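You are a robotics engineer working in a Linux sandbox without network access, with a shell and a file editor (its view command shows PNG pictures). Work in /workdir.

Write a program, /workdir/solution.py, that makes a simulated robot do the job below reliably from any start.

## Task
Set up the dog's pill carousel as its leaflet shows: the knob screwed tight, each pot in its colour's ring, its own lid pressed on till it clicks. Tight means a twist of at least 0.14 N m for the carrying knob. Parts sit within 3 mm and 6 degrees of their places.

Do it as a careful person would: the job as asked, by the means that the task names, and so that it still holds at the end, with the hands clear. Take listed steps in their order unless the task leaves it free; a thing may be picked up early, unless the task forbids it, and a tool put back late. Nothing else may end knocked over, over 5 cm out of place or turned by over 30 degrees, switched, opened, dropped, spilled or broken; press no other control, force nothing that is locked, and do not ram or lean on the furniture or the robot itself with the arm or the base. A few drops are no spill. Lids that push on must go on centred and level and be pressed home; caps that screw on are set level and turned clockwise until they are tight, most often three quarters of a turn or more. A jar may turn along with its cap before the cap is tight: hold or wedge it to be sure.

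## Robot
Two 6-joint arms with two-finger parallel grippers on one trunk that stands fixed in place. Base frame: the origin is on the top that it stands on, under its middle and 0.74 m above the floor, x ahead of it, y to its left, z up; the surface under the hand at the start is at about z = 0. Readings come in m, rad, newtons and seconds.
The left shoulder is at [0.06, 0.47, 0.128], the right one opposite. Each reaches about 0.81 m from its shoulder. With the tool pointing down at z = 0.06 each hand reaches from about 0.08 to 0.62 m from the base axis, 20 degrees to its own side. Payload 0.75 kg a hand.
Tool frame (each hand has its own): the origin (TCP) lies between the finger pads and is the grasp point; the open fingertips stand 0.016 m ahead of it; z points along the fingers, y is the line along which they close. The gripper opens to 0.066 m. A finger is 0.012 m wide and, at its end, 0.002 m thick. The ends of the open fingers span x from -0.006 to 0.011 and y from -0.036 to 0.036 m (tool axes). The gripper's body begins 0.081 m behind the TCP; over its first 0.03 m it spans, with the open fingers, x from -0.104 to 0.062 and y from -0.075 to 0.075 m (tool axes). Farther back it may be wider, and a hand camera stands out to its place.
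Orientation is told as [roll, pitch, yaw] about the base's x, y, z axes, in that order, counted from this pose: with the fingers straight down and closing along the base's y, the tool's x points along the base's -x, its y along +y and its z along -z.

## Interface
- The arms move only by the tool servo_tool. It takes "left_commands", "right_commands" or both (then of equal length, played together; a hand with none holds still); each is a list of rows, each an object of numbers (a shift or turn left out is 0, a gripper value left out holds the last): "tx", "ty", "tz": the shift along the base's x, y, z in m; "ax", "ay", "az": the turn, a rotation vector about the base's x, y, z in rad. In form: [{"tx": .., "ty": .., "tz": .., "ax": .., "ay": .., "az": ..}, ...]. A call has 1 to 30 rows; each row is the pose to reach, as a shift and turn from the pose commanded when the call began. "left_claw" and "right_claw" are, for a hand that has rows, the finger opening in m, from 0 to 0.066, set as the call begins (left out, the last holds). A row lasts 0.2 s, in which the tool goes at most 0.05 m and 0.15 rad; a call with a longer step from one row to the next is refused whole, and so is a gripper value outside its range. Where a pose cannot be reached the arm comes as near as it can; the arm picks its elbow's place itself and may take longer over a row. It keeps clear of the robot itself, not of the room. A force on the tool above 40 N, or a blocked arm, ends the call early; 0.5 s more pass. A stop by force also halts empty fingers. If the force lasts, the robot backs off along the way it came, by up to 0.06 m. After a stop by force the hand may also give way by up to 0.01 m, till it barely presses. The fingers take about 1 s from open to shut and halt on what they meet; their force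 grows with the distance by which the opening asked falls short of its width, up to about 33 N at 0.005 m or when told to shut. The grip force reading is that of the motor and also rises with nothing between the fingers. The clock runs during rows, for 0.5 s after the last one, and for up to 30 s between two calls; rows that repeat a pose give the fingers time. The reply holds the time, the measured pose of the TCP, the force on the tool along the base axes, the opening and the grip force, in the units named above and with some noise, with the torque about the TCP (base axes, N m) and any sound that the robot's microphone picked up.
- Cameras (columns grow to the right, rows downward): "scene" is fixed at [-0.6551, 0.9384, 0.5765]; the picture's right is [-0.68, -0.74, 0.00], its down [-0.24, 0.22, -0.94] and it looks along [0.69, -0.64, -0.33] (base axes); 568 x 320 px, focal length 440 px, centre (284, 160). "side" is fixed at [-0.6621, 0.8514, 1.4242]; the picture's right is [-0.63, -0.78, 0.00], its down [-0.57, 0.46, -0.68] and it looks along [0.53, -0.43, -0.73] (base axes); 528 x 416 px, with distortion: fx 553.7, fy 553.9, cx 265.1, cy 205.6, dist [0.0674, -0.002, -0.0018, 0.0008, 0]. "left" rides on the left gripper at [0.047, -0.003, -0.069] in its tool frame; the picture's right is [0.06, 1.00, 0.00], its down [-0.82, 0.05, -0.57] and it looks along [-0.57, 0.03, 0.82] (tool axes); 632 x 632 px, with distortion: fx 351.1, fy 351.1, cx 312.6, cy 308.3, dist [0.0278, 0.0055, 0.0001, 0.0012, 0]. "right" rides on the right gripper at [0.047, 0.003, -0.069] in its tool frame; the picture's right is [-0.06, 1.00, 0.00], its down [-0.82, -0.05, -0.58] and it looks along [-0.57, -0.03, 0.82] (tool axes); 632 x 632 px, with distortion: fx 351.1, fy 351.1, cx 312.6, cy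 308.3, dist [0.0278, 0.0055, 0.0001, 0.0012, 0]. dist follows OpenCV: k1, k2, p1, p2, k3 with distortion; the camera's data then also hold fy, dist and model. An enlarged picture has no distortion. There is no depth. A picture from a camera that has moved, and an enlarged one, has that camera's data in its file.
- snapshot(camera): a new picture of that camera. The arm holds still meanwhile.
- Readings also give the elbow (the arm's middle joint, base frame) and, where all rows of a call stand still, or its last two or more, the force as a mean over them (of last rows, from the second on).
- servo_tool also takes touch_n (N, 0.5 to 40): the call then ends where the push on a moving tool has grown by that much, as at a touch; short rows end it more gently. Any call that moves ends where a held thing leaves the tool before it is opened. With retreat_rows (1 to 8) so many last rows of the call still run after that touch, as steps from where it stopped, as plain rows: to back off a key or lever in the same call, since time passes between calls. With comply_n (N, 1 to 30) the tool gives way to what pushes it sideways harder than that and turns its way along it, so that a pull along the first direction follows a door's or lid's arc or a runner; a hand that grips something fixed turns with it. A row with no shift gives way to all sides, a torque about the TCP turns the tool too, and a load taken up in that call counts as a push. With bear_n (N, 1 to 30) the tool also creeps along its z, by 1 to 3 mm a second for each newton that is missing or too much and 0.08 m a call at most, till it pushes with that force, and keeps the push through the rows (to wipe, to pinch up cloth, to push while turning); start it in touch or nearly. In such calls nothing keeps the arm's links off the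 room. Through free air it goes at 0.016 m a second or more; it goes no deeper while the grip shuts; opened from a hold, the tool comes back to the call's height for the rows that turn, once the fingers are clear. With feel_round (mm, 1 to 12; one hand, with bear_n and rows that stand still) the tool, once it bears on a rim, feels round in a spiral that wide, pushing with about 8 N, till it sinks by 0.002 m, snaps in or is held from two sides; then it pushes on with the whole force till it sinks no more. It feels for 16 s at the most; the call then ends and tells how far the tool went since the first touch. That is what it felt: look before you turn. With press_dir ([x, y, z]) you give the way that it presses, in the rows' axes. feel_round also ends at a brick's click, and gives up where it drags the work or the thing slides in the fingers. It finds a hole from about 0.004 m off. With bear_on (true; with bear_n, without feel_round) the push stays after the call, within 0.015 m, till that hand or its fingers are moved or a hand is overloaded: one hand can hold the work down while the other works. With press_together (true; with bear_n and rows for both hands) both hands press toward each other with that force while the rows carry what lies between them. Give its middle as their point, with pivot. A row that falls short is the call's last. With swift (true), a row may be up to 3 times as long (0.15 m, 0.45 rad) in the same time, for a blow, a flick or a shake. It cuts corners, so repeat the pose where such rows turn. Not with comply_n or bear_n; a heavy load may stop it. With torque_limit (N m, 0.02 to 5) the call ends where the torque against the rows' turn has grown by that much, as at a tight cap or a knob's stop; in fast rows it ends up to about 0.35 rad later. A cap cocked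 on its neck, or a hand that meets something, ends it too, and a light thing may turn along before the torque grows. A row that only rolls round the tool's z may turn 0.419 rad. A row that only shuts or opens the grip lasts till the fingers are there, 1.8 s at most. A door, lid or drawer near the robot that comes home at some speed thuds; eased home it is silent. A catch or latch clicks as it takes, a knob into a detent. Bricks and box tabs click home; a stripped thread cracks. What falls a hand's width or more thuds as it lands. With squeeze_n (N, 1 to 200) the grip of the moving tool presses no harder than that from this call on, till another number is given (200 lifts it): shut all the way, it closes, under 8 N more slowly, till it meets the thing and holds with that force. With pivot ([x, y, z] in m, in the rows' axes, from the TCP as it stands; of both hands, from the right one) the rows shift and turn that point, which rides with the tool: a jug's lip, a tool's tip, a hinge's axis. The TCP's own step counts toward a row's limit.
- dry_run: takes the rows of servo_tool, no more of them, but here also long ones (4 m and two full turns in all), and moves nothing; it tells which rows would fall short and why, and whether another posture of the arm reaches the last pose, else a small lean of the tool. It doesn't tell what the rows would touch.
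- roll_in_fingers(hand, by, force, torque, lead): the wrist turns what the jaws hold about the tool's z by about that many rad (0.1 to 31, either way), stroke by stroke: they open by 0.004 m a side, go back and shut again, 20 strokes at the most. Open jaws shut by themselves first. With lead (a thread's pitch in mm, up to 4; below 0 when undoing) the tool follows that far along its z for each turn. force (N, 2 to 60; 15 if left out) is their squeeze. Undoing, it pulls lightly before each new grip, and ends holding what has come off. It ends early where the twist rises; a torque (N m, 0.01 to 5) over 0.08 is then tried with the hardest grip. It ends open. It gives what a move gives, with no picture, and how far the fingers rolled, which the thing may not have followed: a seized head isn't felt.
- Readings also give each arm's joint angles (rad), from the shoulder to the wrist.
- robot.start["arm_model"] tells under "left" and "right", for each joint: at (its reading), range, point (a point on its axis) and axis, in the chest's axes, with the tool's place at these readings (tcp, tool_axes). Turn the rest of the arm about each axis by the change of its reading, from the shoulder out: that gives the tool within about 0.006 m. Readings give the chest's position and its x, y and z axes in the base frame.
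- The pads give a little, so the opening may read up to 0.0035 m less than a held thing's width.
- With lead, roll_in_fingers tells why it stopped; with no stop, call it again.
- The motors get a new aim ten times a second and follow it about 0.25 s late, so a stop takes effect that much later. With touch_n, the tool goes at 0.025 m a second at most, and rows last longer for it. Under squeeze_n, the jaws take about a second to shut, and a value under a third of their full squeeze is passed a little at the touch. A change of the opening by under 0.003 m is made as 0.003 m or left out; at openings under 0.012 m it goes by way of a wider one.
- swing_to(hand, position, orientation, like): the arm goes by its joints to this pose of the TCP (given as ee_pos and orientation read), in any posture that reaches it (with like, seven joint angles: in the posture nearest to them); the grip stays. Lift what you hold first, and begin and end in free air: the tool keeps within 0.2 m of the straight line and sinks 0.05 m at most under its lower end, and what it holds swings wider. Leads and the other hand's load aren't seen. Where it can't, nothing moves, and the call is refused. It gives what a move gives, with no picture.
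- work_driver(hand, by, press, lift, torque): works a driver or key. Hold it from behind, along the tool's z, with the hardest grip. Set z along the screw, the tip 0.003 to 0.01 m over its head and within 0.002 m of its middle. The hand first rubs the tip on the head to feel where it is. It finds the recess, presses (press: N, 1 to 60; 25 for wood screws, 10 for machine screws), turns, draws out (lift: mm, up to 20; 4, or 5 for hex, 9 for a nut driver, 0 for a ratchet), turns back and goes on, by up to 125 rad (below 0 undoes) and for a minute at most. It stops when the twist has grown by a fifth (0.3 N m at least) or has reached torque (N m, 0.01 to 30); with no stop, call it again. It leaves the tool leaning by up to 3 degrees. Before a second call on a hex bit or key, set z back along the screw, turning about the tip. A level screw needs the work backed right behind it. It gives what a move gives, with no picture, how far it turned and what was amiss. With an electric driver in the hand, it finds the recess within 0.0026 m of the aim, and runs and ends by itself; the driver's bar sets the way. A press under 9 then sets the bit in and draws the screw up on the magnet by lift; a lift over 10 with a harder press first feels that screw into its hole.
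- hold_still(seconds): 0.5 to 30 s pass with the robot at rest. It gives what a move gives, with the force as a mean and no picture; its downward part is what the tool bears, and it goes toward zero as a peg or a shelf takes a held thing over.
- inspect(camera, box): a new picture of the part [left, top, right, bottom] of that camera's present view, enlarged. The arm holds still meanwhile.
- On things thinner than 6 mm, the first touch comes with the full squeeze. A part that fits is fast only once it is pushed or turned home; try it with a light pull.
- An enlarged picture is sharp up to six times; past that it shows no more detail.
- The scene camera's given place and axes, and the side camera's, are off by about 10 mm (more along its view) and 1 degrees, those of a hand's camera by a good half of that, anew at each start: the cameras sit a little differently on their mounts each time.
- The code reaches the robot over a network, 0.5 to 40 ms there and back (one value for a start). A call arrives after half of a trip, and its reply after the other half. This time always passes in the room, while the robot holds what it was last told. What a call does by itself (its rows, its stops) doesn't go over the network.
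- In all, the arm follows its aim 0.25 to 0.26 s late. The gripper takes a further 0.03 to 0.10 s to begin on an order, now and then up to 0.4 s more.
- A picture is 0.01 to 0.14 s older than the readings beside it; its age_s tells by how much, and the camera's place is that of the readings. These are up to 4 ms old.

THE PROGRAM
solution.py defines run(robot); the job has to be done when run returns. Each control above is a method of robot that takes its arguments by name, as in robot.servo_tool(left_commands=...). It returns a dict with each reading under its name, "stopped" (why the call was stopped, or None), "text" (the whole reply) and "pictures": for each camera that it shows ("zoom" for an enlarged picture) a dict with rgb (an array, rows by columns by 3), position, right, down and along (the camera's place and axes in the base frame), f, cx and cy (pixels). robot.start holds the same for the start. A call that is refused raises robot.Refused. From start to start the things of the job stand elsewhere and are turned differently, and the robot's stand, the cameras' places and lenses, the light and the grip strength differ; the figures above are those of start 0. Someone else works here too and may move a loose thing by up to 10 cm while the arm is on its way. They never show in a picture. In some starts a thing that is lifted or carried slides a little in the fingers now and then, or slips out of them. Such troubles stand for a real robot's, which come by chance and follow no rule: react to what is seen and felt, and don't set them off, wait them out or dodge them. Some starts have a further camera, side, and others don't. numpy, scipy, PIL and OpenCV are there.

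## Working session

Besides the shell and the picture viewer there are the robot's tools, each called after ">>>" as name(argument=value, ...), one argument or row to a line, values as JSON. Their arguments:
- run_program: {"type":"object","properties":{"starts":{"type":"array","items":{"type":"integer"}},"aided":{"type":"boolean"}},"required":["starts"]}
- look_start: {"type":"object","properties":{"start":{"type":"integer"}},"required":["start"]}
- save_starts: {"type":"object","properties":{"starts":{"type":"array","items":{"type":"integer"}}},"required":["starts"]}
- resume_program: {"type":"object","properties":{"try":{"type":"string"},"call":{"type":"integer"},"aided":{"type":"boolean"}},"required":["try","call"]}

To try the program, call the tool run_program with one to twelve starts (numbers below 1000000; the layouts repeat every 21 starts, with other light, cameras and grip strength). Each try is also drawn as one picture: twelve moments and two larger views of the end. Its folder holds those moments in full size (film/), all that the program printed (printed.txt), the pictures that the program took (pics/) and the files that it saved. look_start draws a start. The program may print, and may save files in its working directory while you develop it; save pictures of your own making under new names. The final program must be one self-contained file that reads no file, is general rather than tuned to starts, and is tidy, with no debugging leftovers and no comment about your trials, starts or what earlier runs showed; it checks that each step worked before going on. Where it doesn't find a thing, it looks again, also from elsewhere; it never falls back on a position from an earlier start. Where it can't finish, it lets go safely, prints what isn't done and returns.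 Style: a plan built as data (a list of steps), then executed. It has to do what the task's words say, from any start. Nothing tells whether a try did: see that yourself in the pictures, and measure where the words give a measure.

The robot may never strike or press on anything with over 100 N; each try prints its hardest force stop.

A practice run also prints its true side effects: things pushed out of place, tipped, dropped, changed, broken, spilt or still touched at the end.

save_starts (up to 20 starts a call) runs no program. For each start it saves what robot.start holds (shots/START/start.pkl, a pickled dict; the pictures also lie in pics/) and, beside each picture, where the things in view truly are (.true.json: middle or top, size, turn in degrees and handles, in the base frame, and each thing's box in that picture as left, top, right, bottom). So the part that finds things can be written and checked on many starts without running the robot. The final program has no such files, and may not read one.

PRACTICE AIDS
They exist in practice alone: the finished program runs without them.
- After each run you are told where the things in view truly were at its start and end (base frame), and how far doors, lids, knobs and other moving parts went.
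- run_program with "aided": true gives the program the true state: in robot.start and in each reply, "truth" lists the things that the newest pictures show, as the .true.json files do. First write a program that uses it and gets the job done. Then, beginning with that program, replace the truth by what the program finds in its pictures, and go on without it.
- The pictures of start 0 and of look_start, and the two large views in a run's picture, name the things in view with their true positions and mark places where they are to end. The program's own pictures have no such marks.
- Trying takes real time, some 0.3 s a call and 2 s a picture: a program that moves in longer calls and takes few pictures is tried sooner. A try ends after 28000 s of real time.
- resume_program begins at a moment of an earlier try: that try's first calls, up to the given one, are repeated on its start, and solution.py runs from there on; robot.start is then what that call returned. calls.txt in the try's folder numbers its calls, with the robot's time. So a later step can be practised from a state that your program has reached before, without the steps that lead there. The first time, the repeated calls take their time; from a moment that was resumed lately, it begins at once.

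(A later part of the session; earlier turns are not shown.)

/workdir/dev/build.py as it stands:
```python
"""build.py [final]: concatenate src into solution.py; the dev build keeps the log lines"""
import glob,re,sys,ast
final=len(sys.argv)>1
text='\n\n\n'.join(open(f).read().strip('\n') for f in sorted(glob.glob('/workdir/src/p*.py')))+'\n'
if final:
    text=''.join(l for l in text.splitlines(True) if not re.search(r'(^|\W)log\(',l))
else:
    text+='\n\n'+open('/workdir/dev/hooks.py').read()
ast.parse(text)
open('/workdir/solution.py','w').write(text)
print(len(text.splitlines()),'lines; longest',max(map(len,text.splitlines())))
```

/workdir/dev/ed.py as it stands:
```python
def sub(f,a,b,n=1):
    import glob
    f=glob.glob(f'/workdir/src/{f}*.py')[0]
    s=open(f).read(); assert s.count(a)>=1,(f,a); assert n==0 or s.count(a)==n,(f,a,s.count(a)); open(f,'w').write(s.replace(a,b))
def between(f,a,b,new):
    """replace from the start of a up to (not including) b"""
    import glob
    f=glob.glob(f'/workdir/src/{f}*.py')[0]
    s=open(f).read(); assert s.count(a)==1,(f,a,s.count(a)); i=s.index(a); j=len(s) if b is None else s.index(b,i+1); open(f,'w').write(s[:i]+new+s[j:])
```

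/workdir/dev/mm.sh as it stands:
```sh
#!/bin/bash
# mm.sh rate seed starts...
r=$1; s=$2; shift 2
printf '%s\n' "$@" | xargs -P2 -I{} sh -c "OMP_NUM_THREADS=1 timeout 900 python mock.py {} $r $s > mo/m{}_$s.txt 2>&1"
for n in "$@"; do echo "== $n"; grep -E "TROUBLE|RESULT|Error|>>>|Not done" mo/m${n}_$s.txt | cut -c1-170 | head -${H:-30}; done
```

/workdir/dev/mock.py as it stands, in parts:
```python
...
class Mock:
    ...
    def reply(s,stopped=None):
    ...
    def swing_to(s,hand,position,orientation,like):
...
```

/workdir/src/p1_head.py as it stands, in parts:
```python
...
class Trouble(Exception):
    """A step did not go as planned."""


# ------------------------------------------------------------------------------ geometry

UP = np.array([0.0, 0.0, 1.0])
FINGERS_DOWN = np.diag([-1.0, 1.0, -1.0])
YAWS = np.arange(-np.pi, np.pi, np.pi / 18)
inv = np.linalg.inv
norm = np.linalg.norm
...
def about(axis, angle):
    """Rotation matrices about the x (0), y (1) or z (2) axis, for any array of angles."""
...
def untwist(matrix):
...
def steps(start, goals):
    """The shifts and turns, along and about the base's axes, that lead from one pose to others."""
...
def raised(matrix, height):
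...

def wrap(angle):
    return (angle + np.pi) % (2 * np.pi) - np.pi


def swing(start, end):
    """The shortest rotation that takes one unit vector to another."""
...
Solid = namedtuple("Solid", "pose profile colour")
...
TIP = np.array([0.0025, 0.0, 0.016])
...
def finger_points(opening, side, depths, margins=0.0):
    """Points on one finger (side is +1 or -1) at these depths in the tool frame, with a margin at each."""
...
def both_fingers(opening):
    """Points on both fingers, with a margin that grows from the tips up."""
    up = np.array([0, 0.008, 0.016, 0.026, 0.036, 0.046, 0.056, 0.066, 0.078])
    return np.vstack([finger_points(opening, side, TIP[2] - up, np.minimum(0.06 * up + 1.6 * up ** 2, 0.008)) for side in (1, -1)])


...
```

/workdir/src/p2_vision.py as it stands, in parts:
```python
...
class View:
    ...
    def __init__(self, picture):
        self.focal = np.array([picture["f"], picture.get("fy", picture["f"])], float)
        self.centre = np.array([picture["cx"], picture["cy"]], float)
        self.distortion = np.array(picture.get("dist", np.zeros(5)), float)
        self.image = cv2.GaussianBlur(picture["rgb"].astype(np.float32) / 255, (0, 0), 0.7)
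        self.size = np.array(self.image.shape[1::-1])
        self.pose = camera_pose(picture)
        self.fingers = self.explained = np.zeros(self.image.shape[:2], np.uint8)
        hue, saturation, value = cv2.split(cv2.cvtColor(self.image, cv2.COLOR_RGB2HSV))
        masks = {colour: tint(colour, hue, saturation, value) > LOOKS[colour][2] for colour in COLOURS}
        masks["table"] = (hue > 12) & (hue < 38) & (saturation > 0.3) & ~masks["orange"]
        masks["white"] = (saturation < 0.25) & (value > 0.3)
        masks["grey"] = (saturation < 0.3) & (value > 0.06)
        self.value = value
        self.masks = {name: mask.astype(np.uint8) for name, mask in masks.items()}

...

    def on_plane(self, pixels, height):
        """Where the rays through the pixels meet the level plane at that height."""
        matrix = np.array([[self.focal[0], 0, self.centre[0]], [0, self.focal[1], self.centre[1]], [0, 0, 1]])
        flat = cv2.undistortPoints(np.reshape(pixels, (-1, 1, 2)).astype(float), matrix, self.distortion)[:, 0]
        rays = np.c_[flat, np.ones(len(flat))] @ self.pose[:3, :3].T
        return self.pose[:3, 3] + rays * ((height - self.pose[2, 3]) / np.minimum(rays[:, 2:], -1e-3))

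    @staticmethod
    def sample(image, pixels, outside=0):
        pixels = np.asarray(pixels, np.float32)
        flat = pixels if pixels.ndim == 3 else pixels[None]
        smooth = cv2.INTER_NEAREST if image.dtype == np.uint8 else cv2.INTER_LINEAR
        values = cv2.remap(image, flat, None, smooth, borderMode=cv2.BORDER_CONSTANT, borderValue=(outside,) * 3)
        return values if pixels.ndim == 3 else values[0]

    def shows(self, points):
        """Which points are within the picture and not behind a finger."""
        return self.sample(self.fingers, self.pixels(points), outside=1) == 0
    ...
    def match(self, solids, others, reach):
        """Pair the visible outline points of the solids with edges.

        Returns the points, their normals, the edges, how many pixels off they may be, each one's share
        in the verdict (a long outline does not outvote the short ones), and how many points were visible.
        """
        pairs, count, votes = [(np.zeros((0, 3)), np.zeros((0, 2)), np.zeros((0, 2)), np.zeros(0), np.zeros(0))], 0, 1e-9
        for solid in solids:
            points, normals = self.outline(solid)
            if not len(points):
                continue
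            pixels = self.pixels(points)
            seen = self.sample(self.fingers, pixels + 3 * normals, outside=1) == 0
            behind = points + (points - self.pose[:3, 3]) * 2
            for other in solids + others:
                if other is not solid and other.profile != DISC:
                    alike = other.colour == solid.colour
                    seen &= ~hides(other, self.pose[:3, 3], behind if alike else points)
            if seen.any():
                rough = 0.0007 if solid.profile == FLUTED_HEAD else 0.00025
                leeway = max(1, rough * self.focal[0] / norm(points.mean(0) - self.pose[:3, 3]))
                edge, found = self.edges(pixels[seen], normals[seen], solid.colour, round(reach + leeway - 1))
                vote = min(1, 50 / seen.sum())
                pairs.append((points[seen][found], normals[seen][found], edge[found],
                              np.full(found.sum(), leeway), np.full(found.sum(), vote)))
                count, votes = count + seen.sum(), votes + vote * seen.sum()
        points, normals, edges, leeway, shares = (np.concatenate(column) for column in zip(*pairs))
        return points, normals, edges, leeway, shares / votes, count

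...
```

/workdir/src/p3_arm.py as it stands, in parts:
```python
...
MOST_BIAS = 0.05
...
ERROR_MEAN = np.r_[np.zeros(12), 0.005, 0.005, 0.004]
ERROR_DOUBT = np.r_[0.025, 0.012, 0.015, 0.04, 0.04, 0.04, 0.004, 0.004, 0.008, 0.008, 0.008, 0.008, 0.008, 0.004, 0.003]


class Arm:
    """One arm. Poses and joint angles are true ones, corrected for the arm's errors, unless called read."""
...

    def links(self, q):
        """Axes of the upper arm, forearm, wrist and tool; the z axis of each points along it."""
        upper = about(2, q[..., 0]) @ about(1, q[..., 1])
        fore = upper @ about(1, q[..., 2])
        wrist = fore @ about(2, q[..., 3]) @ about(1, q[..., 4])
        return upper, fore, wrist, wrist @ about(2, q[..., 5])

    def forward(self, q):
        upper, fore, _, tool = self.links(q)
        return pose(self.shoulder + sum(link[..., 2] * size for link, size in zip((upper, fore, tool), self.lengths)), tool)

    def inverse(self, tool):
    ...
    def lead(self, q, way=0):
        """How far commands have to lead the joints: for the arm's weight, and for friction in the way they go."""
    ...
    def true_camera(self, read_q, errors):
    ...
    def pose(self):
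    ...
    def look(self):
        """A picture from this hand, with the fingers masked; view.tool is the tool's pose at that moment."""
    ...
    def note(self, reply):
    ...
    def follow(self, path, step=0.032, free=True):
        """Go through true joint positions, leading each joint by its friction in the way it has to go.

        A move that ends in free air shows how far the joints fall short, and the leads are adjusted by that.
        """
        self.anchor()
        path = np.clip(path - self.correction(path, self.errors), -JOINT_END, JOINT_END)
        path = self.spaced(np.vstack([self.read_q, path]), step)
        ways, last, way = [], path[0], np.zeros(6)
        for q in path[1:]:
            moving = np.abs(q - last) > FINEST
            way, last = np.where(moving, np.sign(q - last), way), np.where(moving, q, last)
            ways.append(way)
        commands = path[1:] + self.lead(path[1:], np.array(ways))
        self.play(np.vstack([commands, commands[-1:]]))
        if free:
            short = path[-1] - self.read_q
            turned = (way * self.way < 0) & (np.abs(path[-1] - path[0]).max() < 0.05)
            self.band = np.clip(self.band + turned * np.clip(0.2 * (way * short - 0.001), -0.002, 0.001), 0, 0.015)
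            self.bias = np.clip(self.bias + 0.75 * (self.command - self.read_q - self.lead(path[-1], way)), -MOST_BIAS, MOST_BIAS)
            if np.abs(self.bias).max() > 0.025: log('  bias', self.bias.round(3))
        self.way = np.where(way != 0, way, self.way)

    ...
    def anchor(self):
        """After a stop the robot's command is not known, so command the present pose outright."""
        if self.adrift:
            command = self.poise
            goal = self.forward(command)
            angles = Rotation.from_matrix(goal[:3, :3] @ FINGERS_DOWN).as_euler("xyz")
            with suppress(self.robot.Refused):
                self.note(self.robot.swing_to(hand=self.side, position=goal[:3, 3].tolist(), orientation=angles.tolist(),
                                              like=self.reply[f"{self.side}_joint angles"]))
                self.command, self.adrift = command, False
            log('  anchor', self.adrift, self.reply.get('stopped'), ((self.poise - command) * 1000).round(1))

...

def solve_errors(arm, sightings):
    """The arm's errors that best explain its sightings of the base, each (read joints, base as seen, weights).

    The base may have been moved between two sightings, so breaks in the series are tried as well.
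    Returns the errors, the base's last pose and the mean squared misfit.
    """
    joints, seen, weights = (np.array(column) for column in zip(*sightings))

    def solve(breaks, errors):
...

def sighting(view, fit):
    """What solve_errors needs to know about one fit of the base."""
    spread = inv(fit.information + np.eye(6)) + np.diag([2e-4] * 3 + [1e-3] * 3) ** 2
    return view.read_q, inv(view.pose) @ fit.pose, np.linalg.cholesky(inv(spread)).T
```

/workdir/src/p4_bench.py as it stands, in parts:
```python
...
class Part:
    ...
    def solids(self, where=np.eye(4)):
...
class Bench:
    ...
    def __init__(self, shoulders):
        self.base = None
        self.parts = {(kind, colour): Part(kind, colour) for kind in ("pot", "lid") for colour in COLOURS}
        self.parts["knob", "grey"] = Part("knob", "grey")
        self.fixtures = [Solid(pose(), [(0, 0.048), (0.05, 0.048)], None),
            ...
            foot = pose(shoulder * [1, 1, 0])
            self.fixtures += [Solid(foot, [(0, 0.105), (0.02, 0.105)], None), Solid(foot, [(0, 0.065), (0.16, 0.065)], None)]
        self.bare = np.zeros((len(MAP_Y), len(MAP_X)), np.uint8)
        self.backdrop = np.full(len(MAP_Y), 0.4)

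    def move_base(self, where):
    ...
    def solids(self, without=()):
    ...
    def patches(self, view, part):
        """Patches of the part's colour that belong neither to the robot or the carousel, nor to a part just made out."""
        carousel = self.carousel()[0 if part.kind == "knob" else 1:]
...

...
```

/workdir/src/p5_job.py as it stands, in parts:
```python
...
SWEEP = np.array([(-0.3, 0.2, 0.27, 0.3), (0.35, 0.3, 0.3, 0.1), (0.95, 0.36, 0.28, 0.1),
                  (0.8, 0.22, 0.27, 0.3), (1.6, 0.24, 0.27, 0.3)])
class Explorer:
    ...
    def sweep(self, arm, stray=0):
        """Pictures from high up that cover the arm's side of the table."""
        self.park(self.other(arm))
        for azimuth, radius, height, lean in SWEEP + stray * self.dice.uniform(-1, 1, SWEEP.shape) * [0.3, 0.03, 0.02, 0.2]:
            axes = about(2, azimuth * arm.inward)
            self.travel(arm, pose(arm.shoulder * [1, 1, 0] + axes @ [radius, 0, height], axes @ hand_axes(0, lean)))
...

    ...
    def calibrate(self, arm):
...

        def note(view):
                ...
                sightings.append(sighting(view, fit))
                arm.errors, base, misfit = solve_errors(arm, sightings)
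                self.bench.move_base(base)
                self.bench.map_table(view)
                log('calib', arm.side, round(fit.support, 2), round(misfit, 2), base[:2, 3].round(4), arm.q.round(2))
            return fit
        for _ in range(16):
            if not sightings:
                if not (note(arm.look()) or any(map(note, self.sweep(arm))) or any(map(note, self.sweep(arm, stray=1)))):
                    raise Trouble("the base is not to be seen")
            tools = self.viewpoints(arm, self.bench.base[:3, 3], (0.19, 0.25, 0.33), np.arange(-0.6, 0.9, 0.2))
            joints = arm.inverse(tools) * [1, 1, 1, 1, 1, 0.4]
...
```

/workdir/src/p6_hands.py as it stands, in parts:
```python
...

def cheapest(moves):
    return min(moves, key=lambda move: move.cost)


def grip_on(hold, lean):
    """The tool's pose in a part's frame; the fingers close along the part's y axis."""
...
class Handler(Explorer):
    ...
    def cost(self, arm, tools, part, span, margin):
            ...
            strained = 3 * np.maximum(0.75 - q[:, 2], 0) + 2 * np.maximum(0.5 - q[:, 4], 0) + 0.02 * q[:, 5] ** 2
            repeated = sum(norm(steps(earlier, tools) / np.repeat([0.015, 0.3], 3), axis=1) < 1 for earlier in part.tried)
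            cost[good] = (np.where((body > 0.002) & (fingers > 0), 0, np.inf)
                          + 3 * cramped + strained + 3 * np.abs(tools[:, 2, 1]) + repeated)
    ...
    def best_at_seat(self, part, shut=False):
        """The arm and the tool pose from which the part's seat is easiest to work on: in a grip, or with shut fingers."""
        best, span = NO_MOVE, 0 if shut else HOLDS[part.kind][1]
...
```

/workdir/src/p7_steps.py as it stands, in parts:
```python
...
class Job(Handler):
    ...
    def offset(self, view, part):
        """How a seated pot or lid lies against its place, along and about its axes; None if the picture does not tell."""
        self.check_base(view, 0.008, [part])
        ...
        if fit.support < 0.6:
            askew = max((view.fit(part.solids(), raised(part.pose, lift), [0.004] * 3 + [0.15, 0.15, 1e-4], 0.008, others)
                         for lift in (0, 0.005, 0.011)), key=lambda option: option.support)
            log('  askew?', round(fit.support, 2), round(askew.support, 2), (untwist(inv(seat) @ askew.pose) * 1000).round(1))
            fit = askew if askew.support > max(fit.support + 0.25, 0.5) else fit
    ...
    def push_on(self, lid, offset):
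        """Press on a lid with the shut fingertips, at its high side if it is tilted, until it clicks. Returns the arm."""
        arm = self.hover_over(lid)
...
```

```bash
cd /workdir/dev && python - <<'E'
from ed import *
sub('p1','''def wrap(angle):
    return (angle + np.pi) % (2 * np.pi) - np.pi


''','')
sub('p1','''    return np.vstack([finger_points(opening, side, TIP[2] - up, np.minimum(0.06 * up + 1.6 * up ** 2, 0.008)) for side in (1, -1)])
''','''    margins = np.minimum(0.06 * up + 1.6 * up ** 2, 0.008)
    return np.vstack([finger_points(opening, side, TIP[2] - up, margins) for side in (1, -1)])
''')
sub('p2','''        self.size = np.array(self.image.shape[1::-1])
''','')
sub('p2','''        pairs, count, votes = [(np.zeros((0, 3)), np.zeros((0, 2)), np.zeros((0, 2)), np.zeros(0), np.zeros(0))], 0, 1e-9
''','''        pairs = [(np.zeros((0, 3)), np.zeros((0, 2)), np.zeros((0, 2)), np.zeros(0), np.zeros(0))]
        count, votes = 0, 1e-9
''')
sub('p3','''ERROR_DOUBT = np.r_[0.025, 0.012, 0.015, 0.04, 0.04, 0.04, 0.004, 0.004, 0.008, 0.008, 0.008, 0.008, 0.008, 0.004, 0.003]
''','''ERROR_DOUBT = np.r_[0.025, 0.012, 0.015, 0.04, 0.04, 0.04,
                    0.004, 0.004, 0.008, 0.008, 0.008, 0.008,
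                    0.008, 0.004, 0.003]
''')
sub('p3','''    def links(self, q):
''','''    @staticmethod
    def links(q):
''')
sub('p3','''        return pose(self.shoulder + sum(link[..., 2] * size for link, size in zip((upper, fore, tool), self.lengths)), tool)
''','''        reach = sum(link[..., 2] * size for link, size in zip((upper, fore, tool), self.lengths))
        return pose(self.shoulder + reach, tool)
''')
sub('p3','''            self.bias = np.clip(self.bias + 0.75 * (self.command - self.read_q - self.lead(path[-1], way)), -MOST_BIAS, MOST_BIAS)
''','''            unexplained = self.command - self.read_q - self.lead(path[-1], way)
            self.bias = np.clip(self.bias + 0.75 * unexplained, -MOST_BIAS, MOST_BIAS)
''')
sub('p3','''                self.note(self.robot.swing_to(hand=self.side, position=goal[:3, 3].tolist(), orientation=angles.tolist(),
                                              like=self.reply[f"{self.side}_joint angles"]))
''','''                self.note(self.robot.swing_to(hand=self.side, like=self.reply[f"{self.side}_joint angles"],
                                              position=goal[:3, 3].tolist(), orientation=angles.tolist()))
''')
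between('p3','def solve_errors','def sighting','''Solution = namedtuple("Solution", "cost errors base breaks misfit")


def solve_errors(arm, sightings):
    """The arm's errors that best explain its sightings of the base, each (read joints, base as seen, weights).

    The base may have been moved between two sightings, so breaks in the series are tried as well.
    """
    joints, seen, weights = (np.array(column) for column in zip(*sightings))

    def solve(breaks, errors):
        period = np.searchsorted(sorted(breaks), np.arange(len(seen)), side="right")
        found = arm.true_camera(joints, errors) @ seen
        rough = np.array([found[period == k][0] for k in range(len(breaks) + 1)])
        start = np.r_[errors, np.c_[rough[:, :2, 3], np.arctan2(rough[:, 1, 0], rough[:, 0, 0])].ravel()]

        def bases(x):
            flat = x[len(errors):].reshape(-1, 3)
            return pose(flat * [1, 1, 0], about(2, flat[:, 2]))

        def misfit(x):
            gaps = untwist(inv(arm.true_camera(joints, x[:len(errors)]) @ seen) @ bases(x)[period])
            return np.r_[(weights @ gaps[..., None]).ravel(), (x[:len(errors)] - ERROR_MEAN) / ERROR_DOUBT]

        fit = least_squares(misfit, start, x_scale=0.01, loss="soft_l1", f_scale=2, max_nfev=30)
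        return Solution(fit.cost + 15 * len(breaks), fit.x[:len(errors)], bases(fit.x)[-1], breaks, np.mean(fit.fun ** 2))

    best = solve([], arm.errors)
    while best.misfit > 3 and len(best.breaks) < min(2, len(seen) - 1):
        other = cheapest(solve(best.breaks + [k], ERROR_MEAN) for k in range(1, len(seen)) if k not in best.breaks)
        if other.cost >= best.cost:
            break
        best = other
    return best


''')
sub('p3','''        return Solution(fit.cost + 15 * len(breaks), fit.x[:len(errors)], bases(fit.x)[-1], breaks, np.mean(fit.fun ** 2))
''','''        cost = fit.cost + 15 * len(breaks)
        return Solution(cost, fit.x[:len(errors)], bases(fit.x)[-1], breaks, np.mean(fit.fun ** 2))
''')
sub('p6','''def cheapest(moves):
    return min(moves, key=lambda move: move.cost)


''','')
sub('p1','''    """A step did not go as planned."""

''','''    """A step did not go as planned."""


def cheapest(options):
    return min(options, key=lambda option: option.cost)

''')
sub('p5','''                arm.errors, base, misfit = solve_errors(arm, sightings)
                self.bench.move_base(base)
''','''                solution = solve_errors(arm, sightings)
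                arm.errors = solution.errors
                self.bench.move_base(solution.base)
''')
sub('p5','round(misfit, 2), base[:2, 3].round(4)','round(solution.misfit, 2), solution.base[:2, 3].round(4)')
sub('p5','''            if not sightings:
                if not (note(arm.look()) or any(map(note, self.sweep(arm))) or any(map(note, self.sweep(arm, stray=1)))):
                    raise Trouble("the base is not to be seen")
''','''            if not sightings and not any(map(note, chain([arm.look()], self.sweep(arm), self.sweep(arm, stray=1)))):
                raise Trouble("the base is not to be seen")
''')
sub('p5','''        for azimuth, radius, height, lean in SWEEP + stray * self.dice.uniform(-1, 1, SWEEP.shape) * [0.3, 0.03, 0.02, 0.2]:
''','''        strays = stray * self.dice.uniform(-1, 1, SWEEP.shape) * [0.3, 0.03, 0.02, 0.2]
        for azimuth, radius, height, lean in SWEEP + strays:
''')
sub('p4','''            self.fixtures += [Solid(foot, [(0, 0.105), (0.02, 0.105)], None), Solid(foot, [(0, 0.065), (0.16, 0.065)], None)]
''','''            self.fixtures += [Solid(foot, [(0, 0.105), (0.02, 0.105)], None),
                              Solid(foot, [(0, 0.065), (0.16, 0.065)], None)]
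''')
sub('p4','"""Patches of the part\'s colour that belong neither to the robot or the carousel, nor to a part just made out."""','"""Patches of the part\'s colour that are not the robot, the carousel or a part just made out."""')
sub('p6','''            repeated = sum(norm(steps(earlier, tools) / np.repeat([0.015, 0.3], 3), axis=1) < 1 for earlier in part.tried)
''','''            repeated = sum(norm(steps(used, tools) / np.repeat([0.015, 0.3], 3), axis=1) < 1 for used in part.tried)
''')
sub('p6','"""The arm and the tool pose from which the part\'s seat is easiest to work on: in a grip, or with shut fingers."""','"""The arm and tool pose that work most easily on the part\'s seat: in a grip, or with shut fingers."""')
sub('p7','"""How a seated pot or lid lies against its place, along and about its axes; None if the picture does not tell."""','"""How a seated pot or lid lies against its place, along and about its axes; None if that does not show."""')
sub('p7','''            askew = max((view.fit(part.solids(), raised(part.pose, lift), [0.004] * 3 + [0.15, 0.15, 1e-4], 0.008, others)
                         for lift in (0, 0.005, 0.011)), key=lambda option: option.support)
''','''            doubt = [0.004] * 3 + [0.15, 0.15, 1e-4]
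            askew = max((view.fit(part.solids(), raised(part.pose, lift), doubt, 0.008, others)
                         for lift in (0, 0.005, 0.011)), key=lambda option: option.support)
''')
sub('p7','"""Press on a lid with the shut fingertips, at its high side if it is tilted, until it clicks. Returns the arm."""','"""Press a lid with the shut fingertips, at its high side if it is tilted, till it clicks. Returns the arm."""')
E
grep -n "follow(" ../src/*.py | cut -c1-170; grep -n "wrap(\|\.size\b" *.py ../src/*.py | head; cd .. && python dev/build.py final && python dev/build.py && cd dev && ./mm.sh 0.1 1 2 10 12 14
```

```text
../src/p3_arm.py:183:    def follow(self, path, step=0.032, free=True):
../src/p3_arm.py:242:            self.follow(self.inverse(np.array([raised(goal, 0.018), goal])), 0.006)
../src/p3_arm.py:251:        self.follow(self.inverse(tools), step, free)
../src/p5_job.py:68:        arm.follow(best[1][1:])
../src/p6_hands.py:249:        arm.follow(arm.inverse(np.array([raised(held, height) for height in (0.002, 0.015, 0.03, HOVER)])), 0.007)
../src/p7_steps.py:195:            arm.follow(arm.inverse(grip()), 0.045)
p2_old.py:14:        self.size = np.array(self.image.shape[1::-1])
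1816 lines; longest 120
1883 lines; longest 342
== 2
RESULT ['2', '0.1', '1'] [] 1029 46
== 10
>>> drop the purple pot over [0.071 0.016 0.083]
TROUBLE seat the purple pot the purple pot has slipped 437.1 
>>> slide the red lid
RESULT ['10', '0.1', '1'] [] 1125 52
== 12
>>> drop the purple pot side [0.298 0.138 0.081]
TROUBLE seat the purple pot the purple pot has slipped 461.1 
RESULT ['12', '0.1', '1'] [] 1142 53
== 14
>>> drop the knob side [ 0.349 -0.212  0.105]
TROUBLE screw the knob tight the knob has slipped 236.3 
>>> slide the orange lid
RESULT ['14', '0.1', '1'] [] 1133 62
```

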